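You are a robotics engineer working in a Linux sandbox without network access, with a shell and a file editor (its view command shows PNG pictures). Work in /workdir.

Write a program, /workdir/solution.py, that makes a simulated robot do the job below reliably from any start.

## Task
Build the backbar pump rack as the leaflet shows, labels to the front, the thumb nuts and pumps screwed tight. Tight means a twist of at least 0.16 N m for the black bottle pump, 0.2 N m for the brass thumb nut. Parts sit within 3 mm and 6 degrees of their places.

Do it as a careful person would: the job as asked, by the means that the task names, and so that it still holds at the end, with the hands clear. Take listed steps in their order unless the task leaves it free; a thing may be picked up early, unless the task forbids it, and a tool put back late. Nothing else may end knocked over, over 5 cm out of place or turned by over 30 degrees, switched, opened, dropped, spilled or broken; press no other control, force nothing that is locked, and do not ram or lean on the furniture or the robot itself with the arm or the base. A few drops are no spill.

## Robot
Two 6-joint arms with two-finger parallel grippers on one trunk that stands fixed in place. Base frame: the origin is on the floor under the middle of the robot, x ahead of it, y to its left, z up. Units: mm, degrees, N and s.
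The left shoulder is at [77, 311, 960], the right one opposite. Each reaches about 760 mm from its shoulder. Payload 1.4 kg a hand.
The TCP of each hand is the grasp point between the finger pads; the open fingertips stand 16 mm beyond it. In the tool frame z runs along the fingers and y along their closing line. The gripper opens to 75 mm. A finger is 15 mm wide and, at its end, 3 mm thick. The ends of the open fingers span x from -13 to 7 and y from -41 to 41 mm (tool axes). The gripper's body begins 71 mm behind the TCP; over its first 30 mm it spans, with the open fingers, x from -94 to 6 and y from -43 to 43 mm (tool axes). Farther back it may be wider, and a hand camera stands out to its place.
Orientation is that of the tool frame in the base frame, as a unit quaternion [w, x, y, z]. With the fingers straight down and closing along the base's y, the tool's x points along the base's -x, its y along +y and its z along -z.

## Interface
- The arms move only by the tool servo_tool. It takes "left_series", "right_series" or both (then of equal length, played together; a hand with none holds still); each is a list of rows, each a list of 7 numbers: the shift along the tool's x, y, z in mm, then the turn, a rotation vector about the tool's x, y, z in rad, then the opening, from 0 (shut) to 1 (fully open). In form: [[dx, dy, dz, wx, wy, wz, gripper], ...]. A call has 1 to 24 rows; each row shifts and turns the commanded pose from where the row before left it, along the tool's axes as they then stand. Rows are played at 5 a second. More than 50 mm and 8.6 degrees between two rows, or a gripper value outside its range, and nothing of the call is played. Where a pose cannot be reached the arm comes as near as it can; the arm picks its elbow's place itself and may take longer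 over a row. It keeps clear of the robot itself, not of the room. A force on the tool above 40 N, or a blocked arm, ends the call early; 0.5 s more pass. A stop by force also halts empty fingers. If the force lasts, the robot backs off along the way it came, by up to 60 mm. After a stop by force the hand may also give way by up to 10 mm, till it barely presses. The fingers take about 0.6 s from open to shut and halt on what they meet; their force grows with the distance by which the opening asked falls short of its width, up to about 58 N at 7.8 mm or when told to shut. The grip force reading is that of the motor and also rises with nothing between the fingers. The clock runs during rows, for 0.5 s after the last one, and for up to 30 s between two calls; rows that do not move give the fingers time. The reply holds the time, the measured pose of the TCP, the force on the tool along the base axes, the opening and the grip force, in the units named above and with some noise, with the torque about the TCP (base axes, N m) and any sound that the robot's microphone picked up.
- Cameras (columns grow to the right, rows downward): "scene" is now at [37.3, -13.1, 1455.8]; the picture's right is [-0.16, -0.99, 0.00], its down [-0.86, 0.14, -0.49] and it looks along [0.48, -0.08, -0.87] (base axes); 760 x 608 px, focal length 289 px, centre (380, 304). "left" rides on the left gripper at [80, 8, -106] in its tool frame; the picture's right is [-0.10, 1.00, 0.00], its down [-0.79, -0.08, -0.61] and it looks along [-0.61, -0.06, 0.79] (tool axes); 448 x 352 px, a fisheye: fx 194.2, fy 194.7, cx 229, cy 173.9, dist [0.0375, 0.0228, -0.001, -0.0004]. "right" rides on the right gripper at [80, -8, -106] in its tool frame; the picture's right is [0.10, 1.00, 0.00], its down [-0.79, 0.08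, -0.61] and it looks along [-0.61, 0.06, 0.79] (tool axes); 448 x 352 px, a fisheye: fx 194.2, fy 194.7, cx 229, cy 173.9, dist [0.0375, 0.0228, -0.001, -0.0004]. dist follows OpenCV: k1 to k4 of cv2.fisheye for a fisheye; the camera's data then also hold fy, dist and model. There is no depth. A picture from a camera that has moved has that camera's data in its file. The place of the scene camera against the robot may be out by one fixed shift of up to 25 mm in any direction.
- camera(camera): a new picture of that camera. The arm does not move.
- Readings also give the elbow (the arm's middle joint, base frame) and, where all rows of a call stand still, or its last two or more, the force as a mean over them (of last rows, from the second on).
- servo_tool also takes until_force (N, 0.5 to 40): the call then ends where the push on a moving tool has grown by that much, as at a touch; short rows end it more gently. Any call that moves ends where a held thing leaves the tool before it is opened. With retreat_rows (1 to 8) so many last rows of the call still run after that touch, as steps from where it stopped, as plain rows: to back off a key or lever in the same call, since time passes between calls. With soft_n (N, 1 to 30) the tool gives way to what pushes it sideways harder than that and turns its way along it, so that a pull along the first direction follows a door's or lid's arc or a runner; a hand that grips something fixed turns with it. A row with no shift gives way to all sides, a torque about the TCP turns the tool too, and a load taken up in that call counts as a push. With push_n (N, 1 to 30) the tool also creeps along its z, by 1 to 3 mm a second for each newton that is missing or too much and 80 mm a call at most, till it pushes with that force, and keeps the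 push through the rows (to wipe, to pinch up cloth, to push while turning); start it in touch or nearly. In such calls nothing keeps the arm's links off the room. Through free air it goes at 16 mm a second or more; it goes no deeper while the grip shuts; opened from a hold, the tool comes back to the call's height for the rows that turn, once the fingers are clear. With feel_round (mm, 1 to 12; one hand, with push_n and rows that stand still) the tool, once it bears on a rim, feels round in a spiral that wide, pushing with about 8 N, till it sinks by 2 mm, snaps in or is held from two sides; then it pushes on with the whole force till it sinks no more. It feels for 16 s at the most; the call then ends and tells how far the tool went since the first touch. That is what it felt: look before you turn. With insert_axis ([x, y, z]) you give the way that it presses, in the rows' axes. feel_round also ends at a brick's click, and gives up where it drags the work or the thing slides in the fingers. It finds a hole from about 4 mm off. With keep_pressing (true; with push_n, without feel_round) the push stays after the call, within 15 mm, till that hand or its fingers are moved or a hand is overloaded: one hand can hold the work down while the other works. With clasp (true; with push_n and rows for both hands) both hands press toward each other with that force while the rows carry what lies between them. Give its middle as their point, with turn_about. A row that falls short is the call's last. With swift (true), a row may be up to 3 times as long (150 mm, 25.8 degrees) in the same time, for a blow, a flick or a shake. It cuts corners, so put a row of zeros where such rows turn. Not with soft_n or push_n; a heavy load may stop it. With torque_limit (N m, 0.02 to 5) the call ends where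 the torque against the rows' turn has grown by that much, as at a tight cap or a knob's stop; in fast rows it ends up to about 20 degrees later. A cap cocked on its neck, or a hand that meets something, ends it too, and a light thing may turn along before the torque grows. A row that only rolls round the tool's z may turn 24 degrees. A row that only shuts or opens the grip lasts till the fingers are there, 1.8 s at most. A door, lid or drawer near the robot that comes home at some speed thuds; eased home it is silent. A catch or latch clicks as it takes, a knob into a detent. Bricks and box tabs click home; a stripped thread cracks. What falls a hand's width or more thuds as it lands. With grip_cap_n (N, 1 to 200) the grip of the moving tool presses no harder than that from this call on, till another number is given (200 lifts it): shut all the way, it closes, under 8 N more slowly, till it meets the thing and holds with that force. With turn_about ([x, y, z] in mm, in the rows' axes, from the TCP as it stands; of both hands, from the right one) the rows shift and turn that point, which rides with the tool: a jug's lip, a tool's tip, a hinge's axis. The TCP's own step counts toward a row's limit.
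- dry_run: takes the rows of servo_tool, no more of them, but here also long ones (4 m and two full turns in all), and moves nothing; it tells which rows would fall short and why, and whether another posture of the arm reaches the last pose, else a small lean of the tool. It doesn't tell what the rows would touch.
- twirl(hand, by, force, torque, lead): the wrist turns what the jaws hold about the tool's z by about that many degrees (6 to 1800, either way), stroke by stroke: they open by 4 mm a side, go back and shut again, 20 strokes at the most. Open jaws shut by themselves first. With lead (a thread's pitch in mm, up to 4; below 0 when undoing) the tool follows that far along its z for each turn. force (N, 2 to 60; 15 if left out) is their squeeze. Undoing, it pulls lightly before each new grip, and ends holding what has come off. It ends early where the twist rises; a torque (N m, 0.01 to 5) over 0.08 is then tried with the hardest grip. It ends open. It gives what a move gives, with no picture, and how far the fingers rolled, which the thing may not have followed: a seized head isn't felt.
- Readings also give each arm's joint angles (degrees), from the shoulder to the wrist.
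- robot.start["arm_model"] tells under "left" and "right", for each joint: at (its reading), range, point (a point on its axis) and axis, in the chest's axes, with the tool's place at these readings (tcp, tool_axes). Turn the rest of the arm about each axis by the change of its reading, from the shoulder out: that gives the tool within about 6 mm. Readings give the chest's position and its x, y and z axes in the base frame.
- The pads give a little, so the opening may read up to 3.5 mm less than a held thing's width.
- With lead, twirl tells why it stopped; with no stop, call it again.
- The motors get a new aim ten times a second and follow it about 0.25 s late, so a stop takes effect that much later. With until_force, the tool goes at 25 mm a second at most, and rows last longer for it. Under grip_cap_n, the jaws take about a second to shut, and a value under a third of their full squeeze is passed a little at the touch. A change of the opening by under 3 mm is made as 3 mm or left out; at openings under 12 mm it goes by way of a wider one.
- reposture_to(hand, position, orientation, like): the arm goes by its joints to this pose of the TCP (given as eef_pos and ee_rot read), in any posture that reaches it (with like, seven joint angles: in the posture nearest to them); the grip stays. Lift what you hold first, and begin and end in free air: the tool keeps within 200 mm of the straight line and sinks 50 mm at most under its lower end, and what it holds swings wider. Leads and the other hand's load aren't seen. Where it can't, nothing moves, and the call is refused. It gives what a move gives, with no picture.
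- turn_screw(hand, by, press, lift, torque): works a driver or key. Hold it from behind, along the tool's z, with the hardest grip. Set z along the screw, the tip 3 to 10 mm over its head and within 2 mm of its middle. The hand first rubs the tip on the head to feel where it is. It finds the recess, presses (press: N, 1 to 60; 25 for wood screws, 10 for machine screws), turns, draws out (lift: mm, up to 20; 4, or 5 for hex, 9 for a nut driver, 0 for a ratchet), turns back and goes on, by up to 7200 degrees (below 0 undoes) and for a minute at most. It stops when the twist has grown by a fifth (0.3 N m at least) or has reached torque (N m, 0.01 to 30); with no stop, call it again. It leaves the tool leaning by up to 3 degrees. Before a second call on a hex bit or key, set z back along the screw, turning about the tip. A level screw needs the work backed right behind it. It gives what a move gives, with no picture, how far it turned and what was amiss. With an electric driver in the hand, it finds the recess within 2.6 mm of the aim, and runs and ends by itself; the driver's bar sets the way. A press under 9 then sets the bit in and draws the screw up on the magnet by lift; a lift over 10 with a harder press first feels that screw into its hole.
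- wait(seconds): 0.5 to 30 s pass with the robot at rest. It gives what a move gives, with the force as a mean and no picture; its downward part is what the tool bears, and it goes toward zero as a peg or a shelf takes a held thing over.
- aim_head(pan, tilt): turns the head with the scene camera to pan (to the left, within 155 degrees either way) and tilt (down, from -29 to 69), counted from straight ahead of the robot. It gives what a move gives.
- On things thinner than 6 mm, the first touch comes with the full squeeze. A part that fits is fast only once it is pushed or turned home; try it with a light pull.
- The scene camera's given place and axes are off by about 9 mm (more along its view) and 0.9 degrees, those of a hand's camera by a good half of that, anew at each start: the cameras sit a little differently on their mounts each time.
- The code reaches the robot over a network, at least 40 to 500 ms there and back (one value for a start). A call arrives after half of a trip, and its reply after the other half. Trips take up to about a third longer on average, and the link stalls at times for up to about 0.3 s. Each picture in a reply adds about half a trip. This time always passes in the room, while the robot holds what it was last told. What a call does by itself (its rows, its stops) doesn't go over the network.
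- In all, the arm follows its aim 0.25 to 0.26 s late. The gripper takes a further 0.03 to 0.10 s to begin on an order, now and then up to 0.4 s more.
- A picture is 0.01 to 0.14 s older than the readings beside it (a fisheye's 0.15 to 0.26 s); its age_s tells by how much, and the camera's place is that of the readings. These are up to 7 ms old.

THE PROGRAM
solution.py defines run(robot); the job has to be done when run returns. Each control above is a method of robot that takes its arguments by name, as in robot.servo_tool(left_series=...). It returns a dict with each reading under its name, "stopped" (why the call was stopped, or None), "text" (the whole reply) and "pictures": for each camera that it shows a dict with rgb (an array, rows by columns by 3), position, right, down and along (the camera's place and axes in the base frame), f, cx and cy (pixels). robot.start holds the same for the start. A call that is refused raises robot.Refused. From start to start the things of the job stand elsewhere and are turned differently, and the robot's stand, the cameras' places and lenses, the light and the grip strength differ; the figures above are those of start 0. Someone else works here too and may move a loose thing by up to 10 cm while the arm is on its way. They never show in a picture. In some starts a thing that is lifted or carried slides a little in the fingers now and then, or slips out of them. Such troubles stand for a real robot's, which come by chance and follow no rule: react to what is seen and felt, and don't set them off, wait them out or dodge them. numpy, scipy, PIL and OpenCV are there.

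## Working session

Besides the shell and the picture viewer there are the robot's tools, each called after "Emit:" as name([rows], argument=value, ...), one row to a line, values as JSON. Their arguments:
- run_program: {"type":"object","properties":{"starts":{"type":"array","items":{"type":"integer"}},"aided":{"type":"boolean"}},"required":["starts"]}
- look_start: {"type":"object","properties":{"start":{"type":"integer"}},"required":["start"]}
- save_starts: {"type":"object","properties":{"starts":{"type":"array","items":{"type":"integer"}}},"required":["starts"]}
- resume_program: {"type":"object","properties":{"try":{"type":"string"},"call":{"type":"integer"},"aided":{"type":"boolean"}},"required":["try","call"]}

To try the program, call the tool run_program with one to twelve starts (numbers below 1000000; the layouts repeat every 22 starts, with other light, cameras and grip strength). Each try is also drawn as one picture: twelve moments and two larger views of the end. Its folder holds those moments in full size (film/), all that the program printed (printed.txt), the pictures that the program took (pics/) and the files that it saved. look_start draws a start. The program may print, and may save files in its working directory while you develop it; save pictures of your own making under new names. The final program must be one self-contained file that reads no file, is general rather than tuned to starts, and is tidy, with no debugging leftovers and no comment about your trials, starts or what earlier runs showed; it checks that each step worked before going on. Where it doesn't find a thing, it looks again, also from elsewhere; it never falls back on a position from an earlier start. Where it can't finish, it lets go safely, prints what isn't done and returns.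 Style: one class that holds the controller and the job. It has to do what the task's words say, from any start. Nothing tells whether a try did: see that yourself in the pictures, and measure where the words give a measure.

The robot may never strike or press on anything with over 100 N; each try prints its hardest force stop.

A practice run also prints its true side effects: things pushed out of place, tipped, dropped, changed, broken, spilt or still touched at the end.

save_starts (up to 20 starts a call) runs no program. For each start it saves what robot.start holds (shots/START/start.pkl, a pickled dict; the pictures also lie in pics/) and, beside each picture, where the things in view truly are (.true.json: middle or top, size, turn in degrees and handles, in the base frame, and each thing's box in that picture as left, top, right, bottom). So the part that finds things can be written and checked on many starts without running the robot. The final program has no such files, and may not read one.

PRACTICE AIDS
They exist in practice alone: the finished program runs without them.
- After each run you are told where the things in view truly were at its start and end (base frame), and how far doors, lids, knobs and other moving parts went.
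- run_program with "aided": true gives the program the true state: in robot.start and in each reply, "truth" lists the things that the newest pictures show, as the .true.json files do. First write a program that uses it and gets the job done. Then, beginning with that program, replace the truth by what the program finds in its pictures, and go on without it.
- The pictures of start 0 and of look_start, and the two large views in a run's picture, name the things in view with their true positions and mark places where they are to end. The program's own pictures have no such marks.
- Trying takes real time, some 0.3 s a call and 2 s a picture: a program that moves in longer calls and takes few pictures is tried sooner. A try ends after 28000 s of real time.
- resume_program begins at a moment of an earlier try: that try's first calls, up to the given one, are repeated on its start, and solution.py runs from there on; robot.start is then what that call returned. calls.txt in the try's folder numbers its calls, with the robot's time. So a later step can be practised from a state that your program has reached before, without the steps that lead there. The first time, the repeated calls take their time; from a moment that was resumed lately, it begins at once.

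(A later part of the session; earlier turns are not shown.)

```bash
cd /workdir; cat src/30_shapes.py src/40_fitting.py
```

```text
# ------------------------------------------------------------------ shapes

PRINTED = -1e-6  # in place of a radius: the edge of something printed on its first face


class Shape:
    """Convex solids for hiding and bumping, and samples along the edges for fitting.

    A sample is a point, its edge's direction, the two faces that meet there and the edge's radius.
    """

    def __init__(self, colour=None):
        self.colour, self.samples, self.wires = colour, np.zeros((0, 13)), []
        self.solids, self.bounds, self.skin = np.zeros((0, 10, 4)), np.zeros((0, 2, 3)), np.zeros((0, 3))

    @staticmethod
    def count(length):
        return int(np.ceil(1.3 * np.sqrt(length)))

    def solid(self, corners):
        corners = np.array(corners, float)
        planes = np.unique(ConvexHull(corners).equations.round(4) * [1, 1, 1, -1] + 0.0, axis=0)
        self.solids = np.r_[self.solids, np.resize(planes, (1, 10, 4))]
        self.bounds = np.r_[self.bounds, [[corners.min(0), corners.max(0)]]]
        touches = np.abs(corners @ planes[:, :3].T - planes[:, 3]) < 0.1
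        lines = [np.linspace(corners[a], corners[b], 2 + int(np.linalg.norm(corners[a] - corners[b]) / 8))[1:-1]
                 for a, b in np.argwhere(np.triu(touches.astype(int) @ touches.T, 1) >= 2)]
        self.wires.append(np.concatenate([corners] + lines))
        self.skin = np.concatenate(self.wires)
        return self

    def block(self, *spans):
        return self.solid(list(itertools.product(*spans)))

    def prism(self, x, y, zs, radius):
        ring = apply(turn(2, np.arange(8) * 45.0 + 22.5), 1.04 * radius * X)
        return self.solid(np.r_[ring + [x, y, zs[0]], ring + [x, y, zs[1]]])

    def edge(self, points, direction, face, other, radius=0.0):
        columns = np.broadcast_arrays(points, direction, face, other)
        self.samples = np.r_[self.samples, np.c_[np.hstack(columns), np.full(len(points), radius)]]
        return self

    def line(self, start, end, face, other, radius=0.0):
        start, end = np.asarray(start, float), np.asarray(end, float)
        count = self.count(np.linalg.norm(end - start))
        points = start + (np.arange(count)[:, None] + 0.5) / count * (end - start)
        return self.edge(points, unit(end - start), face, other, radius)

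    def outline(self, *spans, radius=0.0, corner=0.0, sense=1, axes=(0, 1, 2), ends=(0, 1)):
        """Edges of a box; radius rounds them all, corner the upright ones; sense -1 makes it a recess."""
        spans = np.array(spans, float)
        for axis in axes:
            i, j = (axis + 1) % 3, (axis + 2) % 3
            rounding, short = (max(radius, corner), radius) if axis == 2 else (radius, max(radius, corner))
            for a, b in itertools.product((0, 1), repeat=2):
                if axis == 2 or (a if i == 2 else b) in ends:
                    faces = np.eye(3)[[i, j]] * [[2 * a - 1], [2 * b - 1]]
                    middle = spans[[i, j], [a, b]] @ np.abs(faces) - rounding * faces.sum(0)
                    start, end = middle + np.outer(spans[axis] + [short, -short], np.eye(3)[axis])
                    self.line(start, end, *(faces * [sense, sense, 1]), rounding)
        return self

    def box(self, *spans, **rounding):
        return self.block(*spans).outline(*spans, **rounding)

    def recess(self, xs, ys, top):
        return self.outline(xs, ys, (top, top), sense=-1, axes=(0, 1), ends=(1,))

    def rim(self, x, y, z, radius, face=1, sense=1):
        out = apply(turn(2, np.linspace(0, 360, 2 * self.count(6 * radius), endpoint=False)), X)
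        return self.edge([x, y, z] + radius * out, np.cross(Z, out), face * Z, sense * out)

    def rod(self, x, y, zs, radius, rims=(0, 1)):
        for way in (1, -1):
            self.line(*[[x, y, z] for z in zs[::way]], 0 * Z, 0 * Z, radius)
        for end in rims:
            self.rim(x, y, zs[end], radius, 2 * end - 1)
        return self.prism(x, y, zs, radius)


class Part:
    """A thing with a shape and a pose."""

    def __init__(self, name, shape, pose):
        self.name, self.shape, self.pose = name, shape, pose

    def planes(self, grown=0.0):
        planes = self.shape.solids.copy()
        planes[..., :3] = planes[..., :3] @ self.pose[:3, :3].T
        planes[..., 3] += planes[..., :3] @ self.pose[:3, 3] + grown
        return planes


def about(middle, size):
    return middle - size / 2, middle + size / 2


# The parts' frames lie under their middles, with the axes of the rack when they are in place:
# x to the back, y to the left, z up.
COLOURS = ("purple", "orange", "green")
PITCH, POST_Y = 72.0, 123.0
POCKET_X, PAN_X, SLOT_X = 42.3, -23.0, -66.3
BASE_TOP, BLOCK_TOP, RAIL_TOP, POST_TOP, STUD_TOP = 6.9, 28.2, 18.8, 108.1, 122.0
NECK_TOP, PLATE, TUBE, COLLAR_SEAT = 122.6, 4.6, 96.0, 117.5
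STAND_TOP, STAND_PITCH, REST_TOP, HOLDER_FLOOR = 103.0, 75.0, 14.0, 5.0
LEAFLET_LEAN, TABLE_SKIN = 30.0, 4.2


def rack_shape():
    shape = Shape("grey").box((-75, 75), (-135, 135), (0, BASE_TOP))
    shape.box(about(POCKET_X, 60.4), about(0, 208.2), (BASE_TOP, BLOCK_TOP))
    shape.box(about(SLOT_X + 0.2, 16.2), about(0, 207.8), (BASE_TOP, RAIL_TOP))
    for y in (-PITCH, 0, PITCH):
        shape.recess(about(POCKET_X, 49.5), about(y, 49.5), BLOCK_TOP)
        shape.recess(about(SLOT_X, 6.4), about(y, 51.3), RAIL_TOP)
    for side in (-1, 1):
        shape.rod(POCKET_X, side * POST_Y, (BASE_TOP, POST_TOP), 7, rims=(1,))
        shape.rod(POCKET_X, side * POST_Y, (POST_TOP, STUD_TOP), 2.3, rims=(1,))
        for x, y in ((28.6, 85), (-28.6, 85), (0, 104.1)):
            shape.prism(PAN_X + x, side * y, (BASE_TOP, 15.7), 2.5)
    return shape


def bottle_shape(colour):
    shape = Shape(colour).box(about(0, 46.4), about(0, 46.4), (0, 96.9), radius=3.5)
    for side in (-1, 1):
        corners = [(side * 23.4, y, z) for y, z in ((-18, 33.5), (18, 33.5), (18, 83.8), (-18, 83.8))]
        for start, end, inward in zip(corners, corners[1:] + corners[:1], (Z, -Y, -Z, Y)):
            shape.line(start, end, side * X, inward, PRINTED)
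    return shape.rod(0, 0, (99.3, NECK_TOP), 11.3, rims=(1,)).rim(0, 0, NECK_TOP, 9.6, sense=-1)


def keeper_shape():
    shape = Shape("grey").box(about(0, 40), about(0, 270), (0, PLATE))
    for y, radius in ((-POST_Y, 3.4), (-PITCH, 13.2), (0, 13.2), (PITCH, 13.2), (POST_Y, 3.4)):
        shape.rim(0, y, PLATE, radius, sense=-1)
    return shape


def pump_shape():
    shape = Shape("black").rod(0, 0, (0, 17.8), 16).rod(0, 0, (19.5, 24.2), 9, rims=(1,))
    shape.rod(0, 0, (24.2, 33.4), 4.5, rims=()).rod(0, 0, (33.4, 42), 11.3)
    return shape.box((-27.7, -11), about(0, 7.6), (35.3, 41.6), radius=1).prism(0, 0, (-TUBE, 0), 2)


def pan_shape():
    shape = Shape("black").outline(about(0, 48.6), about(0, 199), (0, 15.6), radius=1, corner=3)
    for side in (-1, 1):
        shape.block(about(side * 23, 2.6), about(0, 199), (0, 15.6))
        shape.block(about(0, 48.6), about(side * 98.2, 2.6), (0, 15.6))
    return shape.block(about(0, 46), about(0, 196), (0, 2))


def grate_shape():
    shape = Shape("grey").outline(about(0, 39.8), about(0, 187.6), (10.1, 10.1), axes=(0, 1), ends=(1,))
    return shape.block(about(0, 39.8), about(0, 187.6), (0, 10.1)).rod(0, 0, (10.1, 24.7), 6.2)


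def stand_shape():
    shape = Shape("wood").box(about(0, 226), about(0, 46), (STAND_TOP - 5, STAND_TOP))
    for side in (-1, 1):
        shape.block(about(side * 110, 6), about(0, 46), (0, STAND_TOP - 5))
    return shape


def leaflet_shape():
    shape, tip = Shape("white").outline((0, 0), about(0, 421), (3, 306), axes=(1, 2)), turn(1, LEAFLET_LEAN)
    shape.samples[:, :12] = (shape.samples[:, :12].reshape(-1, 3) @ tip[:3, :3].T).reshape(-1, 12)
    return shape.solid([(x, y, z) for x, z in ((0, 0), (153, 265), (160, 265), (160, 0)) for y in (-210, 210)])


SHAPES = {"rack": rack_shape(), "keeper": keeper_shape(), "pump": pump_shape(), "pan": pan_shape(),
          "grate": grate_shape(), "stand": stand_shape(), "leaflet": leaflet_shape(),
          "nut": Shape("brass").rod(0, 0, (5, 13), 12.9).rod(0, 0, (0, 5), 7, rims=(0,)).rim(0, 0, 13, 3.05, sense=-1),
          "holder": Shape("wood").box(about(0, 32), about(0, 224), (0, 16)),
          "rest": Shape("wood").block((-23, 23), (-107, -93), (0, REST_TOP)).block((-23, 23), (93, 107), (0, REST_TOP)),
          **{f"{colour} bottle": bottle_shape(colour) for colour in COLOURS},
          **{f"{colour} tag": Shape(colour).box(about(0, 4.6), about(0, 49.6), (0, 36)) for colour in COLOURS}}
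TABLE = Part("table", Shape().block((-260, 380), about(0, 900), (-40, TABLE_SKIN)), np.eye(4))


@functools.lru_cache(maxsize=200)
def gripper_shape(opening, margin=0.0):
    """Fingers, body, wrist and camera in the tool's frame; all but the fingers are grown by margin."""
    shape = Shape("black")
    sections = ((16, -4, 7, 2.5), (-12, -26, 7.5, 7), (-68, -78, 8, 29))  # z, least and most x, thickness
    for side in (-1, 1):
        for pair in (sections[:2], sections[1:]):
            shape.solid([(x, side * (opening / 2 + y), z) for z, *xs, thick in pair for x in xs for y in (0, thick)])
    grown = np.array([-margin, margin])
    shape.block(*(np.array([(-94, 6), (-46, 46), (-100, -65)]) + grown))
    shape.block(*(np.array([(-75, -13), (-31, 31), (-220, -100)]) + grown))
    if margin:
        shape.block(*(np.array([(-13, 78), (-14, 14), (-130, -116)]) + grown))
        cube = list(itertools.product(*(np.array([(-12, 12), (-20, 20), (-12, 12)]) + grown)))
        shape.solid(apply(shift(87, 0, -116) @ turn(1, -37.6), cube))
    return shape


def finger_outline():
    """The silhouette of the open fingers and the wrist, as the hand's own camera sees it."""
    shape = Shape("black")
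    outer = np.array([(7.15, 39.6, 14), (7.35, 44.2, -12.75), (8, 58.8, -49.7)])
    inner = np.array([(-4.85, 37.1, 13), (-16.5, 37.3, 0.95), (-51.6, 39.35, -40)])
    for side in (-1, 1):
        for corners, facing in ((outer, side), (inner, -side)):
            for start, end in zip(corners, corners[1:]):
                shape.line(start * [1, side, 1], end * [1, side, 1], X, facing * Y)
        shape.line((7.15, side * 37.5, 13.8), (7.15, side * 38.5, 13.8), X, Z)
        shape.line(*[(-43.1, 0, z) for z in (-95, -125)[::side]], 0 * Z, 0 * Z, 28.2)
    return shape


def depth_in(points, planes):
    """The least distance of points from solids; it is negative inside one."""
    if not len(points) or not len(planes):
        return np.inf
    flat = planes.transpose(1, 0, 2).reshape(-1, 4).astype(np.float32)
    return float((flat[:, :3] @ points.T.astype(np.float32) - flat[:, 3:]).reshape(10, -1).max(0).min())


def clearance(moving, poses, obstacles, enough=25.0, floor=True):
    """For each pose of the tool, the gap between parts that ride with it and the table or the obstacles."""
    skin = np.concatenate([apply(p.pose, p.shape.skin) for p in moving])
    planes = np.concatenate([p.planes() for p in moving])
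    others = np.concatenate([apply(p.pose, p.shape.skin) for p in obstacles])
    solids = np.concatenate([p.planes() for p in obstacles])
    middle = np.concatenate([apply(p.pose, p.shape.bounds.mean(1)) for p in obstacles])
    half = np.concatenate([np.ptp(p.shape.bounds, axis=1) / 2 @ np.abs(p.pose[:3, :3]).T for p in obstacles]) + enough
    low, high, gaps = skin.min(0) - enough, skin.max(0) + enough, []
    for pose in poses:
        points, local = apply(pose, skin), apply(inverse(pose), others)
        near = np.all((middle + half > points.min(0)) & (middle - half < points.max(0)), 1)
        top = (middle + half)[near, 2].max(initial=0)
        gaps.append(min(enough, points[:, 2].min() if floor else enough, depth_in(points[points[:, 2] < top], solids[near]),
                        depth_in(local[np.all((local > low) & (local < high), 1)], planes)))
    return np.array(gaps)


# ------------------------------------------------------------------ fitting shapes to pictures

BLOOM = 0.58  # pixels by which a bright face eats into a black one


def ramp(value, start, end):
    return np.clip((value - start) / (end - start), 0, 1)


def likeness(rgb, colour):
    """How well pixels go with a colour, from 0 to 1."""
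    red, green, blue = np.moveaxis(np.log(rgb.astype(np.float32) + 6), -1, 0)
    warm, cool = red - green, blue - green
    if colour == "purple":
        return ramp(cool, -0.05, 0.25) * ramp(warm, 0.08, 0.22)
    if colour == "green":
        return ramp(warm, 0.0, -0.25) * ramp(cool, -0.1, -0.25)
    if colour == "orange":
        return ramp(warm - cool, 0.72, 1.0) * ramp(warm, 0.27, 0.35)
    if colour == "brass":
        return np.maximum(ramp(cool + 1.5 * warm, -0.1, -0.3) * ramp(warm, -0.15, -0.05), 0.5 * ramp(green, 5.4, 5.5))
    if colour == "wood":
        return ramp(warm - cool, 0.25, 0.45)
    grey = ramp(np.hypot(warm, cool), 0.3, 0.17)
    if colour == "black":
        return ramp(green, 4.9, 4.4) * np.maximum(grey, ramp(green, 4.1, 3.6))
    return grey * (ramp(green, 4.3, 4.9) if colour == "white" else ramp(green, 3.7, 4.2))


def hidden(points, eye, planes, own=False):
    """Whether solids lie between points and the eye; own solids don't hide what lies in them."""
    if not len(planes) or not len(points):
        return np.zeros(len(points), bool)
    flat = planes.reshape(-1, 4).astype(np.float32)
    outside = points.astype(np.float32) @ flat[:, :3].T - flat[:, 3]
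    rate = unit(eye - points).astype(np.float32) @ flat[:, :3].T
    meet = (-outside / np.where(np.abs(rate) < 1e-6, 1e-6, rate)).reshape(len(points), *planes.shape[:2])
    entering = (rate <= -1e-6).reshape(meet.shape)
    enter, leave = np.where(entering, meet, -1e6).max(2), np.where(entering, 1e6, meet).min(2)
    distance = np.linalg.norm(eye - points, axis=1, keepdims=True)
    return np.any((enter < leave) & ((enter if own else leave) > 0.8) & (enter < distance) & (leave < distance), 1)


def contour(part, view, blockers):
    """The part's edges that the view should show: points, pixels, outward pixel normals, pixels per mm."""
    samples, eye = part.shape.samples, view.pose[:3, 3]
    direction, face, other = (samples[:, i:i + 3] @ part.pose[:3, :3].T for i in (3, 6, 9))
    axis, radius = apply(part.pose, samples[:, :3]), samples[:, 12]
    out = unit(np.cross(direction, eye - axis))
    out *= np.where(np.sum(out * (face * (radius[:, None] >= 0) + other), 1, keepdims=True) < 0, -1, 1)
    facing = [np.sum(f * unit(eye - axis - radius[:, None] * f), 1) for f in (face, other)]
    shows = np.select([radius > 0, radius < 0], [facing[0] * facing[1] <= 0, facing[0] > 0.25], np.maximum(*facing) > 0.05)
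    slope = np.clip(radius / np.linalg.norm(np.cross(direction, eye - axis), axis=1), 0, 0.9)[:, None]
    toward = unit(eye - axis - direction * np.sum(direction * (eye - axis), 1, keepdims=True))
    points = axis + radius[:, None] * (out * np.sqrt(1 - slope ** 2) + toward * slope)
    pixels = view.project(points)
    index = np.flatnonzero(shows & view.inside(pixels))
    index = index[~hidden(points[index], eye, part.planes(-0.3), own=True)]
    others = [b.planes(-0.3) for b in blockers if b is not part] + [view.blind]
    index = index[~hidden(points[index], eye, np.concatenate(others))]
    points, pixels = points[index], pixels[index]
    motion = np.stack([view.project(points + 0.05 * e) - pixels for e in np.eye(3)], -1) / 0.05
    along = np.einsum("nij,nj->ni", motion, direction[index])
    normal = unit(along[:, ::-1] * [1, -1])
    gain = np.einsum("ni,nij->nj", normal, motion)
    sign = np.where(np.sum(gain * out[index], 1, keepdims=True) < 0, -1, 1)
    return index, points, pixels, normal * sign, gain * sign


def edge_strength(view, pixels, normal, reach, colour):
    """How much of an edge there is at half-pixel steps across each sample."""
    steps = np.arange(-2 * reach - 4, 2 * reach + 5)[None, :, None] / 2
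    across = (pixels[:, None] + steps * normal[:, None]).astype(np.float32)
    along = (normal[:, None, ::-1] * [1, -1]).astype(np.float32)
    rgb = view.rgb.astype(np.float32)
    profile = sum(cv2.remap(rgb, across + k * along, None, cv2.INTER_CUBIC, borderMode=cv2.BORDER_REPLICATE)
                  for k in (-1.1, 0, 1.1)).clip(0) / 3
    slope = 2 * np.sqrt(np.mean(ndimage.gaussian_filter1d(profile, 1.1, axis=1, order=1) ** 2, 2))[:, 4:-4]
    peak = np.ones(slope.shape, bool)
    peak[:, [0, -1]] = False
    peak[:, 1:-1] = (slope[:, 1:-1] >= slope[:, :-2]) & (slope[:, 1:-1] > slope[:, 2:])
    before, after = np.roll(slope, 1, 1), np.roll(slope, -1, 1)
    place = steps[:, 4:-4, 0] + 0.25 * (before - after) / np.minimum(before + after - 2 * slope, -1e-6)
    light = profile.mean(2) + 1
    place += BLOOM * (light[:, 7:-1] - light[:, 1:-7]) / (light[:, 7:-1] + light[:, 1:-7])
    gate = likeness(profile, colour) if colour else np.ones(light.shape)
    gate = (0.15 + 0.85 * np.maximum(gate[:, 1:-7], gate[:, 2:-6])) * view.inside(across[:, 4:-4])
    return np.where(peak, place, 0), peak * gate * slope ** 2 / (slope ** 2 + 7 ** 2) * (slope > 2.5)


def fit(loose, parts, views, blockers=(), rounds=3):
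    """Moves what is loose till the parts' edges lie on those in the views.

    loose lists groups as (parts or views, the frame they move in, spread of that twist).
    Gives for each part the share and the number of its samples that were found, and the twists' doubt.
    """
    spread = np.concatenate([group[2] for group in loose]) + 1e-4
    state, random = np.zeros(len(spread)), np.random.default_rng(0)
    for stage in range(rounds):
        sights = [(part, view, *contour(part, view, list(parts) + list(blockers))) for part in parts for view in views]
        sights = [s for s in sights if len(s[2])]
        if not sights:
            return np.zeros(len(parts)), np.zeros(len(parts)), spread
        slope = np.concatenate([np.hstack([
            (any(part is m for m in members) - any(view is m for m in members))
            * np.c_[gain @ frame[:3, :3], np.radians(np.cross(points - frame[:3, 3], gain)) @ frame[:3, :3]]
            for members, frame, _ in loose]) for part, view, _, points, _, _, gain in sights])
        width = np.percentile(np.linalg.norm(slope * spread, axis=1), 80) if stage == 0 else 0
        reach = int(np.clip(2.5 * width + 3, 3 if stage > 1 else 5, 40))
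        place, strength = map(np.concatenate, zip(*[
            edge_strength(view, pixels, normal, reach, part.shape.colour) for part, view, _, _, pixels, normal, _ in sights]))
        step = search(slope, strength, spread, width, random) if width > 0.8 else np.zeros(len(spread))
        for blur in (1.2, 1.0, 0.8, 0.6, 0.5, 0.5):
            miss = place - (slope @ step)[:, None]
            belief = strength * np.exp(-0.5 * (miss / blur) ** 2)
            best = belief.argmax(1)[:, None]
            weight, miss = (np.take_along_axis(a, best, 1)[:, 0] for a in (belief, miss))
            normal = slope.T @ (weight[:, None] * slope) + np.diag(spread ** -2)
            step += np.linalg.solve(normal, slope.T @ (weight * miss) - (state + step) / spread ** 2)
        state += step
        for (members, frame, _), twist in zip(loose, step.reshape(-1, 6)):
            for member in members:
                member.pose = frame @ from_twist(twist) @ inverse(frame) @ member.pose
    owner = np.concatenate([np.full(len(s[2]), [p is s[0] for p in parts].index(True)) for s in sights])
    found = np.bincount(owner, (strength * (np.abs(place - (slope @ step)[:, None]) < 0.9)).max(1), len(parts))
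    return found / np.maximum(np.bincount(owner, minlength=len(parts)), 1), found, np.sqrt(np.diag(np.linalg.inv(normal)))


def search(slope, strength, spread, width, random):
    """The step that puts most samples on edges, by drawing ever closer round the best so far."""
    rows = random.permutation(len(slope))[:400]
    slope, strength, middle = slope[rows], strength[rows], strength.shape[1] // 2
    steps, scale = random.normal(size=(1500, len(spread))) * spread, 1.0
    while True:
        blur = max(0.7, 0.3 * width * scale)
        table = strength.copy()
        for k in range(1, int(5 * blur)):
            near = strength[:, k:], strength[:, :-k]
            for into, source in zip((table[:, :-k], table[:, k:]), near):
                np.maximum(into, source * np.exp(-0.125 * (k / blur) ** 2), out=into)
        table[:, [0, -1]] = table.mean(1, keepdims=True)
        column = np.clip(np.rint(2 * steps @ slope.T).astype(int) + middle, 0, 2 * middle)
        score = table[np.arange(len(rows)), column].sum(1) - np.sum((steps / spread) ** 2, 1) * len(rows) / 400
        best = steps[np.argsort(-score)[:25]]
        if width * scale < 0.5:
            return best[0]
        scale *= 0.55
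        steps = np.r_[best, np.repeat(best, 24, 0) + random.normal(size=(600, len(spread))) * spread * scale * 0.5]


def grid(*axes):
    return np.array(list(itertools.product(*map(np.atleast_1d, axes))), float)


@functools.cache
def template(shape):
    """Points within a shape, and points in a band round it, by which to know it from above."""
    if shape is SHAPES["rack"]:
        along, across = np.linspace(-128, 128, 14), np.linspace(-68, 68, 7)
        return grid(across, along, 8), np.r_[grid(across, (-146, 146), 8), grid((-88, 110), along, 8)]
    if shape is SHAPES["leaflet"]:
        tip, heights = turn(1, LEAFLET_LEAN), (30, 90, 150, 280)
        return (apply(tip, grid(0, np.linspace(-198, 198, 9), heights)),
                apply(tip, np.r_[grid(0, (-224, 224), heights), grid(0, np.linspace(-198, 198, 6), 325)]))
    random = np.random.default_rng(0)
    bounds = shape.bounds[shape.bounds[:, 1, 2] > 1]
    low, high = bounds[:, 0].min(0), bounds[:, 1].max(0)
    flat = high[2] < 30
    points = random.uniform(low - [10, 10, 0], high + [10, 10, 0], (6000, 3))
    points[:, 2] = min(high[2], 12) - 1 if flat else np.clip(np.round(points[:, 2] / 15) * 15, 15, high[2] - 4)
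    outside = (points @ shape.solids[..., :3].transpose(0, 2, 1) - shape.solids[:, None, :, 3]).max(2).min(0)
    within = np.all((points[:, :2] > low[:2]) & (points[:, :2] < high[:2]), 1)
    return points[within if flat else outside < 0][:80], points[~within & (outside > 3)][:80]


def guesses(views, shape, height, known, middle, reach, yaws, count=4, cell=4):
    """The likeliest upright poses of a shape at a height, by its colour in what the known parts leave of the views."""
    inner, outer = (points + height * Z for points in template(shape))
    margin = int(np.linalg.norm(np.r_[inner, outer][:, :2], axis=1).max() / cell) + 2
    size = (2 * np.asarray(reach) / cell).astype(int) + 1
    xs, ys = (middle[i] - reach[i] + cell * np.arange(-margin, size[i] + margin) for i in (0, 1))
    masks = [(likeness(view.rgb, shape.colour), view.open_sight(known)) for view in views]

    @functools.cache
    def level(z):
        cells = np.stack(np.broadcast_arrays(xs[:, None], ys, z), -1).astype(np.float32)
        total, weights = 0.01, 0.1
        for view, (like, clear) in zip(views, masks):
            pixels = view.project(cells).astype(np.float32)
            weight = cv2.remap(clear, pixels, None, cv2.INTER_NEAREST) * 1e5 / np.sum((cells - view.pose[:3, 3]) ** 2, -1)
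            total, weights = total + weight * cv2.remap(like, pixels, None, cv2.INTER_LINEAR), weights + weight
        return (total / weights).astype(np.float32)

    def mean_at(points):
        cells = np.rint(points[:, :2] / cell).astype(int) + margin
        return sum(level(round(z))[i:i + size[0], j:j + size[1]] for (i, j), z in zip(cells, points[:, 2])) / len(points)

    score = np.array([mean_at(apply(turn(2, yaw), inner)) - mean_at(apply(turn(2, yaw), outer)) for yaw in yaws])
    found, apart = [], int(24 / cell)
    for _ in range(count):
        k, i, j = np.unravel_index(score.argmax(), score.shape)
        found.append((score[k, i, j], flat_pose(xs[i + margin], ys[j + margin], height, yaws[k])))
        score[:, max(i - apart, 0):i + apart + 1, max(j - apart, 0):j + apart + 1] = -1
    return found
```

```bash
cd /workdir; ls runs | tail -15; ls tools; cat tools/tr.py tools/q2.py tools/load.py tools/o1.py tools/sk.py; for s in 18 9; do echo == $s; grep -E "TROUBLE|STEP|FAILED|DONE|plan " runs/034_start$s/log.txt | cut -c1-170; done
```

```text
032_start5
032_start7
033_start13
034_start0
034_start1
034_start10
034_start12
034_start13
034_start16
034_start18
034_start2
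034_start21
034_start4
034_start7
034_start9
ba.py
c1.py
c2.py
c3.py
c4.py
c5.py
c6.py
c7.py
cam.py
crop.py
dev.py
devmix.py
dims.py
ed.py
ex1.py
ex10.py
ex11.py
ex12.py
ex13.py
ex14.py
ex15.py
ex16.py
ex17.py
ex18.py
ex19.py
ex2.py
ex20.py
ex3.py
ex4.py
ex5.py
ex6.py
ex7.py
ex8.py
ex9.py
exc.py
f_all.py
f_dims.py
f_fing.py
f_parts.py
fr1.py
fr10.py
fr11.py
fr12.py
fr13.py
fr2.py
fr3.py
fr4.py
fr5.py
fr6.py
fr7.py
fr8.py
fr9.py
full1.py
k10.py
k2.py
k3.py
k4.py
k5.py
k6.py
k7.py
k8.py
k9.py
kfit.py
kin.py
kin0.py
lay.py
lib.py
load.py
mv.py
o1.py
o2.py
o3.py
old_shapes.py
p1.py
p2.py
p3.py
plot.py
q1.py
q2.py
q3.py
q4.py
q5.py
q6.py
recal.py
s1.py
s2.py
s3.py
s4.py
s5.py
s6.py
s7.py
sheet.py
show.py
sk.py
starts.json
t.py
t2.py
t3.py
t4.py
t5.py
tr.py
"""tr.py RUN:call[:part[:span]] ... last view at or before the call, with the state of the next mark"""
from o1 import *
ims=[];lab=[];cache={}
for a in sys.argv[1:]:
    run,call,*r=a.split(':');call=int(call)
    if run not in cache: cache={run:load('034_start'+run if run.isdigit() else run)}
    L=cache[run];m=min((k for k in L['marks'] if L['marks'][k][0]>=call),key=lambda k:L['marks'][k][0],default=None);d=dev(L,m)
    v=[v for v in L['views'] if v.call<=call][-1]
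    P=list(d.parts.values());h=v.hand
    if d.held[h]: P.append(Part(d.held[h].name,d.held[h].shape,v.pose@inverse(v.mount)@d.held[h].pose))
    if r and r[0]:
        p=next(p for p in P if p.name==r[0].replace('_',' '));im,pj=pin(v,apply(p.pose,(0,0,15)),size=400,span=float(r[1]) if len(r)>1 else 90);im=gamma(im,.7)
        for q in P: dots(im,pj,contour(q,v,P+[TABLE])[1],(255,0,0) if q is p else (0,120,255),1.2)
    else:
        im=cv2.resize(gamma(v.rgb,.8),None,fx=1.5,fy=1.5,interpolation=cv2.INTER_CUBIC)
        for p in P:
            for q in contour(p,v,P+[TABLE])[2]: cv2.circle(im,tuple(((q*1.5+.25)*16).round().astype(int).tolist()),14,(255,0,0),-1,cv2.LINE_AA,4)
        im=im[::-1,::-1].copy()
    ims.append(im);lab.append(f'{run}:{v.call}')
sheet(ims,4 if ims[0].shape[1]<500 else 2 if len(ims)<5 else 3,labels=lab)
from o1 import *
s,a,b=sys.argv[1],int(sys.argv[2]),int(sys.argv[3])
L=pickle.load(open(f'/workdir/runs/{"034_start"+s if s.isdigit() else s}/log.pkl','rb'));C={c[0]:c for c in L['calls']};D={d[0]:d for d in L['drives']}
print('zeros',L['state'][0]['zeros'])
for n in range(a,b+1):
    c=C[n]
    if c[1]=='camera': print(n,'camera');continue
    h=c[2].get('hand') or ('left' if 'left_series' in c[2] else 'right');r=c[3]
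    q=np.delete(r[h+'_joint angles'],2)
    print(n,c[1][:5],len(c[2].get(h+'_series',[])),r['time_s'],'q',q,'trail',D[n][3].round(1) if n in D else '','F',r[h+'_ft_force'],'gap',r[h+'_opening'],(r['stopped'] or '')[:50])
import pickle,glob,sys
from lib import *
np.set_printoptions(precision=2,suppress=True,linewidth=170)
def load(run):
    if not run.startswith('/'): run=(glob.glob(f'/workdir/runs/{run}') or sorted(glob.glob(f'/workdir/runs/{run}*')))[-1]
    L=pickle.load(open(run+'/log.pkl','rb'));V=[]
    for d in L['views']:
        v=View.__new__(View);v.__dict__.update(d);v.rgb=cv2.imdecode(d['rgb'],1);v.layers={};V.append(v)
    L['views']=V;return L
from show import *
exec(open('devmix.py').read())
def dev(L,mark=None):
    d=Dev.__new__(Dev);d.friction={h:Friction() for h in SIDE};d.setstate(L['marks'][mark][1] if mark else L['state']);return d
def over(v,parts,at,span=80,size=450,g=.7,draw=True):
    im,pj=pin(v,at,size=size,span=span);im=gamma(im,g)
    if draw:
      for p in parts:
        i,P,*_=contour(p,v,parts);dots(im,pj,P,(255,0,0),1.2)
    return im
"""sk.py RUN_start from to : one line per stroke"""
import sys,re
f,a,b=sys.argv[1],int(sys.argv[2]),int(sys.argv[3])
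f='034_start'+f if f.isdigit() else f
out='';n=0
for l in open(f'/workdir/runs/{f}/log.txt'):
    m=re.match(r'(\d+) \d+ (.*)',l)
    if m: n=int(m[1]);t=re.sub(r'\s+',' ',m[2])
    else: t=l.strip()
    if not a<=n<=b: continue
    t=re.sub(r'(\d\.\d)\d+',r'\1',t) if not t.startswith('turned') else t
    if t.startswith('stroke turned'): out+=' | T '+t[14:].replace('False','').replace('True','STOP')
    elif t.startswith('stroke'): out+=f'\n{n} '+t[7:].replace(' t0','')
    elif t.startswith('turned'):
        p=re.findall(r'\[.*?\]',t);out+=' | '+p[2].replace(',','')+p[3].replace(',','')+t.split(']')[-1]
    elif re.match('sweep|TROUBLE|DONE|FAILED|plan|entered',t): out+=f'\n{n} '+t[:90]
print(out)
== 18
=== STEP 0 ['purple bottle']
43 70 plan purple bottle right [ 3.49  9.92 12.84 19.97] 68.95 45.0 23.0
DONE purple bottle [-0.12 -0.01  1.89 -0.07 -0.07 -0.05] <569 -374 809 y-135 t0> <487 -395 801 y-135 t0>
=== STEP 1 ['orange bottle']
73 138 plan orange bottle right [ 9.28 10.   83.84 91.21] 45.06 50.0 23.0
DONE orange bottle [ 0.12 -0.26  1.47 -0.01 -0.4   0.04] <518 -426 809 y-134 t0> <487 -395 801 y-135 t0>
=== STEP 2 ['green bottle']
105 189 plan green bottle right [  9.39  10.   107.66 107.66] 102.55 40.0 23.0
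DONE green bottle [ 0.58 -0.16  1.52 -0.18  0.56  0.38] <467 -476 809 y-136 t0> <487 -395 801 y-135 t0>
=== STEP 3 ['keeper']
138 243 plan keeper right [ 5.24  6.37 62.77 75.67] 0.81 30.0 40.0
DONE keeper [ 0.76 -0.17 -0.03  0.12 -0.03 -0.34] <518 -426 850 y45 t0> <487 -395 801 y-135 t0>
=== STEP 4 ['nut 1', 'nut 2']
169 292 plan nut 1 right [ 5.8   7.98 51.8  56.63] 59.99 35.0 25.5
176 307 TROUBLE the nut 1 is not where it was
216 374 plan nut 1 right [ 6.39  8.52 51.54 56.71] 59.99 35.0 25.5
221 385 TROUBLE the nut 1 is not where it was
261 452 plan nut 1 right [ 6.12  8.26 51.63 56.39] 59.99 35.0 25.5
266 462 TROUBLE the nut 1 is not where it was
306 529 plan nut 1 right [ 5.87  8.03 51.79 56.53] 59.98 35.0 25.5
311 540 TROUBLE the nut 1 is not where it was
351 606 plan nut 1 right [ 5.6   7.74 51.53 56.76] 59.98 35.0 25.5
356 617 TROUBLE the nut 1 is not where it was
396 684 plan nut 1 right [ 6.33  8.51 51.1  56.14] 59.98 35.0 25.5
401 694 TROUBLE the nut 1 is not where it was
FAILED the nut 1 is not where it was
=== STEP 5 ['nut 1', 'nut 2']
441 761 plan nut 1 right [ 6.18  8.32 51.7  56.77] 59.97 35.0 25.5
446 772 TROUBLE the nut 1 is not where it was
486 839 plan nut 1 right [ 6.16  8.32 51.52 56.49] 59.97 35.0 25.5
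491 850 TROUBLE the nut 1 is not where it was
531 916 plan nut 1 right [ 5.9   8.05 51.16 56.79] 59.97 35.0 25.5
536 928 TROUBLE the nut 1 is not where it was
576 995 plan nut 1 right [ 6.92  9.07 51.45 56.76] 59.96 35.0 25.5
581 1006 TROUBLE the nut 1 is not where it was
621 1072 plan nut 1 right [ 6.26  8.42 51.5  56.75] 59.96 35.0 25.5
626 1084 TROUBLE the nut 1 is not where it was
666 1150 plan nut 1 right [ 6.12  8.28 51.38 56.85] 59.95 35.0 25.5
671 1162 TROUBLE the nut 1 is not where it was
FAILED the nut 1 is not where it was
== 9
=== STEP 0 ['purple bottle']
43 70 plan purple bottle left [ 8.69 10.   67.05 68.77] -22.93 50.0 23.0
DONE purple bottle [ 0.16  0.05  1.77 -0.06 -0.66  1.19] <567 -13 809 y-89 t0> <524 -85 801 y-90 t0>
=== STEP 1 ['orange bottle']
80 153 plan orange bottle left [ 5.62 10.   28.97 37.92] 61.88 50.0 23.0
120 216 TROUBLE the orange bottle is not in the fingers as it was
174 310 plan orange bottle left [ 2.97 10.   20.27 32.34] -80.15 60.0 23.0
229 398 TROUBLE the orange bottle doesn't sit in its place
270 469 plan orange bottle right [ 9.41 10.   81.16 90.29] 35.48 45.0 23.0
279 488 TROUBLE the orange bottle is not where it was
320 557 plan orange bottle right [ 9.41 10.   81.4  90.54] 35.75 45.0 23.0
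329 577 TROUBLE the orange bottle is not where it was
370 647 plan orange bottle right [ 9.43 10.   82.33 90.78] 35.46 45.0 23.0
372 654 TROUBLE the orange bottle is not where it was
412 721 plan orange bottle right [ 9.42 10.   83.67 90.74] 35.06 45.0 23.0
DONE orange bottle [ -0.05   0.     1.52  -0.47  -0.01 179.69] <567 -85 809 y-89 t0> <524 -85 801 y-90 t0>
=== STEP 2 ['green bottle']
441 766 plan green bottle right [ 8.11 10.   47.95 53.84] 72.2 45.0 23.0
DONE green bottle [ 0.53 -0.31  1.53 -0.12  0.03  0.62] <567 -157 809 y91 t0> <524 -85 801 y-90 t0>
=== STEP 3 ['keeper']
472 815 plan keeper right [ 1.44 10.   14.38 27.45] -4.99 25.0 40.0
DONE keeper [   0.04    0.75    0.25    0.21    0.24 -179.87] <567 -84 850 y90 t0> <524 -85 801 y-90 t0>
=== STEP 4 ['nut 1', 'nut 2']
501 864 plan nut 1 right [ 7.51  8.89 65.49 70.65] -52.51 30.0 25.5
506 906 TROUBLE the nut 1 is not where it was
546 975 plan nut 1 right [ 7.59  8.89 66.73 70.91] -0.03 30.0 25.5
562 1029 TROUBLE the right arm stopped in row 1 (right hand): the held thing left the tool; the commanded pose is now the measured one
604 1098 plan nut 1 right [ 5.22  8.7  54.24 61.25] 37.49 50.0 25.5
641 1163 TROUBLE the nut 1 is not on its thread
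687 1246 TROUBLE the nut 1 is not on its thread
733 1329 TROUBLE the nut 1 is not on its thread
779 1412 TROUBLE the nut 1 is not on its thread
FAILED the nut 1 is not on its thread
=== STEP 5 ['nut 1', 'nut 2']
821 1483 plan nut 1 right [ 6.97 10.   74.45 75.52] 59.96 55.0 25.5
838 1519 TROUBLE something holds the right arm up
842 1526 TROUBLE something holds the right arm up
846 1532 TROUBLE something holds the right arm up
850 1537 TROUBLE something holds the right arm up
854 1542 TROUBLE something holds the right arm up
858 1548 TROUBLE something holds the right arm up
FAILED something holds the right arm up
```

```bash
cd /workdir; awk '$1>=169 && $1<=177' runs/034_start18/log.txt | cut -c1-200; echo; awk '($1>=80 && $1<=121) || ($1>=220 && $1<=229)|| ($1>=270 && $1<=279)' runs/034_start9/log.txt | grep -v settle | cut -c1-200; cd tools; rm -f ../v/a.png; python3 tr.py 18:171:nut_1:120 18:173:nut_1:120 18:176:nut_1:120 18:221:nut_1:120 9:120:orange_bottle:200 9:229:orange_bottle:200 9:279:orange_bottle:200 9:372:orange_bottle:200 2>&1 | tail -3
```

```text
169 292 match rack 1 [0.91 0.66 0.42 0.52] 266.76 [-0.93  0.03  0.19  0.03 -0.07 -0.08] [0.17 0.22 0.21]
169 292 match keeper 1 [0.82] 76.25 [ 0.76 -0.17 -0.03  0.12 -0.03 -0.34] [0.14 0.42 0.37]
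169 292 plan nut 1 right [ 5.8   7.98 51.8  56.63] 59.99 35.0 25.5
171 299 match nut 1 1 [0.83] 43.33 [ 1.48  0.76  0.13 -0.    0.   -0.  ] [0.67 0.53 0.73]
171 299 match nut 1 1 [0.83] 43.3 [ 0.01  0.01  0.02 -0.    0.   -0.  ] [0.52 0.45 0.48]
173 302 match nut 1 1 [0.88] 48.56 [-0.67 -0.55  0.05  0.   -0.    0.  ] [0.21 0.45 0.48]
173 302 match nut 1 2 [0.87] 92.91 [ 0.1   0.04  0.17  0.    0.   -0.  ] [0.32 0.42 0.42]
176 307 match nut 1 1 [0.] 0.14 [-0.21 -0.04 -0.01  0.   -0.   -0.  ] [1.86 1.99 0.5 ]
176 307 TROUBLE the nut 1 is not where it was

80 153 match rack 1 [0.78] 321.71 [ 0.   -0.57 -0.46 -0.04  0.04 -0.12] [0.14 0.16 0.15]
80 153 match purple bottle 1 [0.63] 74.57 [ 0.16  0.05  1.77 -0.06 -0.66  1.19] [0.52 0.44 0.28]
80 153 plan orange bottle left [ 5.62 10.   28.97 37.92] 61.88 50.0 23.0
82 159 match orange bottle 1 [0.48] 61.07 [-0.82  0.72  0.03  0.02 -0.04  0.73] [0.47 0.5  0.54]
82 159 match orange bottle 1 [0.48] 60.83 [ 0.    0.04  0.05  0.01 -0.02  0.04] [0.38 0.41 0.41]
84 161 match orange bottle 1 [0.44] 45.69 [ 0.34  0.58 -0.03 -0.01 -0.   -0.47] [0.28 0.46 0.46]
84 161 match orange bottle 2 [0.45] 103.62 [-0.12 -0.49 -0.11 -0.   -0.03  0.32] [0.33 0.4  0.38]
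86 164 match orange bottle 1 [0.54] 58.79 [-1.04  0.43 -0.31  0.01 -0.03 -1.76] [0.36 0.35 0.45]
86 164 match orange bottle 3 [0.47] 158.11 [ 0.65 -0.07 -0.06  0.02 -0.03  0.76] [0.28 0.3  0.34]
89 169 match orange bottle 1 [0.5] 50.88 [-0.29 -0.94  0.43  0.02 -0.01  0.86] [0.51 0.45 0.22]
89 169 match orange bottle 3 [0.47] 146.72 [-0.04  0.61  0.09  0.01 -0.04 -0.58] [0.29 0.29 0.26]
91 172 neared 0.71
92 174 closed 23.2 41.9
94 175 in hand orange bottle 0.5 47.94 [-0.04 -0.47  1.09 -0.98  0.51  0.2 ] [0.35 0.26 0.18 0.23 0.31 0.38] 23.2
97 184 in hand orange bottle 0.31 34.35 [-0.04 -0.45  1.09 -1.    0.54  0.06] [0.35 0.29 0.21 0.27 0.4  0.39] 23.2
97 184 in hand orange bottle 0.35 38.52 [-0.35 -0.53  1.08 -1.27  0.75  0.71] [0.75 0.4  0.28 0.34 0.53 0.5 ] 23.2
97 184 match rack 1 [0.82 0.54] 176.89 [ 0.64  0.5  -0.12 -0.01  0.06  0.04] [0.26 0.25 0.21]
101 189 in hand orange bottle 0.29 31.58 [-0.13 -0.42  1.18 -0.93  1.36 -0.04] [0.36 0.29 0.21 0.31 0.48 0.43] 23.2
101 189 in hand orange bottle 0.37 40.2 [-0.44 -0.5   1.05 -1.43  0.92  0.73] [0.75 0.39 0.27 0.36 0.52 0.53] 23.2
101 189 match rack 1 [0.73 0.65] 200.18 [-0.2   1.    0.52  0.01 -0.03  0.04] [0.2  0.2  0.14]
107 200 touched 0 [-0.4  0. ] 0.82 [ 0.23 -0.16 -0.39] [-0.08  1.27 -0.33 -0.04 -0.14  0.12] 
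110 202 in hand orange bottle 0.29 31.89 [-0.11 -0.43  1.22 -1.04  1.38 -0.02] [0.36 0.29 0.21 0.31 0.45 0.43] 22.9
110 202 in hand orange bottle 0.33 36.1 [-0.29 -0.44  1.17 -1.54  1.07  0.62] [0.76 0.4  0.28 0.37 0.53 0.55] 22.9
110 202 match rack 1 [0.78 0.66] 213.25 [-0.13  0.04 -0.09  0.05 -0.03  0.06] [0.19 0.19 0.13]
111 204 touched 1 [-0.4  0. ] 0.59 [ 0.46 -0.15 -0.37] [-0.08  1.11 -0.29 -0.03 -0.11  0.21] 
114 207 in hand orange bottle 0.27 29.95 [-0.11 -0.43  1.2  -0.97  1.41 -0.12] [0.36 0.29 0.21 0.32 0.48 0.45] 22.9
114 207 in hand orange bottle 0.33 35.19 [-0.31 -0.44  1.1  -1.58  0.84  0.64] [0.76 0.42 0.26 0.38 0.57 0.58] 22.9
114 207 match rack 1 [0.73 0.66] 208.62 [ 0.07 -0.25  0.05  0.02 -0.02  0.06] [0.19 0.18 0.13]
117 212 touched 2 [-2.35  0.  ] 0.77 [-1.83 -0.13  0.85] [-0.07  1.15 -0.18  0.03 -0.21  0.13] 
120 216 in hand orange bottle 0.25 27.1 [-0.1  -0.42  1.21 -1.02  1.46 -0.16] [0.36 0.3  0.24 0.33 0.52 0.45] 22.9
120 216 in hand orange bottle 0.3 32.6 [-0.23 -0.46  1.18 -1.69  1.09  0.67] [0.91 0.41 0.38 0.38 0.59 0.56] 22.9
120 216 TROUBLE the orange bottle is not in the fingers as it was
220 387 lowered [-2.92  0.28 19.21  0.31  0.58 -0.22] [ 0.34  1.3  -1.07 -0.43  0.68  0.79]
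221 388 lowered [-1.67  0.04 15.88 -0.17  0.28 -0.  ] [ 0.14  0.85 -0.38 -0.11  0.28  0.58]
222 390 lowered [-1.76  0.17 11.23  0.04  0.45  0.02] [-0.08  0.93  0.25 -0.59 -0.74  0.56]
223 392 lowered [-1.74  0.07  6.44  0.09  0.5   0.02] [-0.16  1.09 -0.15 -0.27 -0.76  0.59]
224 393 lowered [-2.06  0.11  2.05 -0.01  0.4   0.04] [-0.29  0.85 -0.72 -0.83 -0.69  0.58]
225 394 lowered [-2.01  0.05  1.71 -0.03  0.38  0.04] [-0.33  0.86 -0.72 -0.87 -0.74  0.58]
225 394 entered 3 [  2.01  -0.09 -19.59]
229 398 match rack 1 [0.69 0.58] 240.17 [-0.72  0.24 -0.21 -0.05  0.03 -0.22] [0.19 0.22 0.13]
229 398 match orange bottle 1 [0.36] 32.49 [-0.28  0.09 -2.82 -0.15 -0.39  0.16] [0.65 0.49 0.25]
229 398 match orange bottle 1 [0.44] 41.52 [-0.5   0.75 -3.32  0.87 -4.91  1.18] [1.6  0.76 0.31]
229 398 TROUBLE the orange bottle doesn't sit in its place
270 469 match rack 18 [0.81 0.67] 7404.13 [ 1.3  -1.22  0.49 -0.15 -0.01 -0.07] [0.14 0.13 0.14]
270 469 match pump 1 18 [0.66] 1326.06 [-0.02 -0.27 -0.17  0.03  0.06  0.32] [0.24 0.2  0.19]
270 469 match pump 2 18 [0.65] 1111.53 [ 0.01 -0.32  0.04  0.03  0.05  0.08] [0.21 0.2  0.19]
270 469 match pump 3 18 [0.59] 845.22 [ 0.12 -0.61 -0.02  0.03  0.05 -0.44] [0.21 0.24 0.22]
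270 469 match green bottle 18 [0.7] 1204.61 [-0.24  0.    0.02 -0.01 -0.05  0.51] [0.28 0.28 0.2 ]
270 469 match keeper 18 [0.87] 2146.39 [-0.11  0.74  0.2   0.07  0.01 -0.02] [0.18 0.2  0.22]
270 469 match pan 18 [0.95] 422.06 [ 0.02  0.45  0.42 -0.16 -0.    0.11] [0.32 0.44 0.35]
270 469 match grate 18 [0.82] 754.95 [ 0.02  0.29  0.26 -0.14  0.02  0.09] [0.3  0.41 0.36]
270 469 match purple tag 18 [0.6] 306.87 [-0.04 -0.04  0.07  0.01  0.02  0.11] [0.24 0.36 0.42]
270 469 match orange tag 18 [0.39] 175.77 [-0.69  0.24 -0.65 -0.01 -0.03 -0.72] [0.31 0.48 0.65]
270 469 match green tag 18 [0.63] 323.81 [ 0.06 -0.3  -0.08  0.01  0.02 -0.08] [0.23 0.35 0.42]
270 469 match nut 1 18 [0.53] 203.24 [-0.97 -0.59 -0.1   0.01  0.   -0.  ] [0.42 0.49 0.56]
270 469 match nut 2 18 [0.55] 208.43 [-1.   -0.46  0.18  0.01  0.01 -0.  ] [0.38 0.44 0.54]
270 469 match orange bottle 18 [0.37] 755.59 [ 7.18  1.87  2.84 -0.04  0.22 -1.19] [0.38 0.4  0.22]
270 469 plan orange bottle right [ 9.41 10.   81.16 90.29] 35.48 45.0 23.0
272 476 match orange bottle 1 [0.31] 42.01 [2.75 0.79 0.02 0.01 0.02 0.55] [0.91 0.58 0.47]
272 476 match orange bottle 1 [0.31] 41.25 [0.16 0.13 0.03 0.   0.01 0.  ] [0.7  0.46 0.36]
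274 479 match orange bottle 1 [0.4] 39.78 [-1.06 -2.27  0.41  0.01 -0.   -0.59] [0.42 1.15 0.4 ]
274 479 match orange bottle 2 [0.33] 77.18 [0.44 1.67 0.33 0.   0.02 0.46] [0.45 0.51 0.29]
276 483 match orange bottle 1 [0.38] 39.4 [-0.68 -1.16  0.13  0.01 -0.    0.25] [0.65 0.32 0.43]
276 483 match orange bottle 3 [0.34] 115.3 [0.33 0.57 0.04 0.02 0.01 0.66] [0.39 0.37 0.25]
279 488 match orange bottle 1 [0.26] 34.96 [ 1.38  1.65 -0.13 -0.    0.01 -0.13] [0.56 0.48 0.32]
279 488 TROUBLE the orange bottle is not where it was
```

View /workdir/v/a.png

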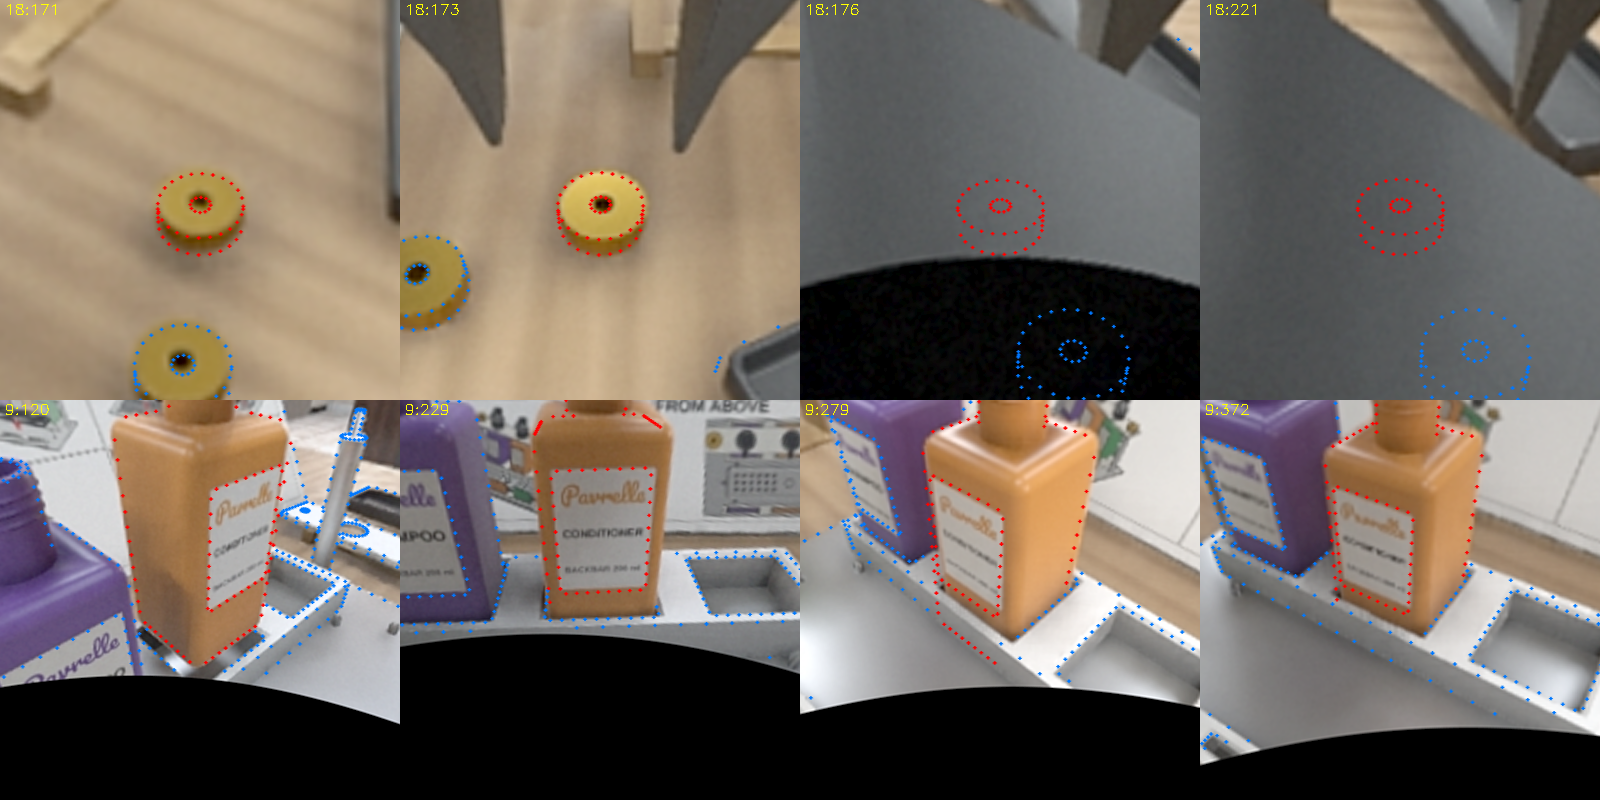

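```bash
cd /workdir/tools; rm -f ../v/a.png; python3 tr.py 18:176 18:221 9:229 9:101 2>&1 | tail -3; python3 q2.py 18 174 176
```

```text
zeros {'left': array([ 0.68,  0.27, -0.4 , -3.05,  0.37,  1.78]), 'right': array([-0.45, -0.19, -0.34,  2.6 ,  0.86, -0.62])}
174 servo 18 306.2 q [-60.1  -8.8 156.2   8.2  83.1 -23.3] trail [-1.3 -2.   2.5 -4.1  0.3  9.9] F [1.8, -1.2, -0.1] gap 41.9 
175 repos 0 307.0 q [-60.1  -8.7 156.2   8.2  83.  -23.4] trail  F [0.2, 0.1, -0.1] gap 41.9 
176 camera
```

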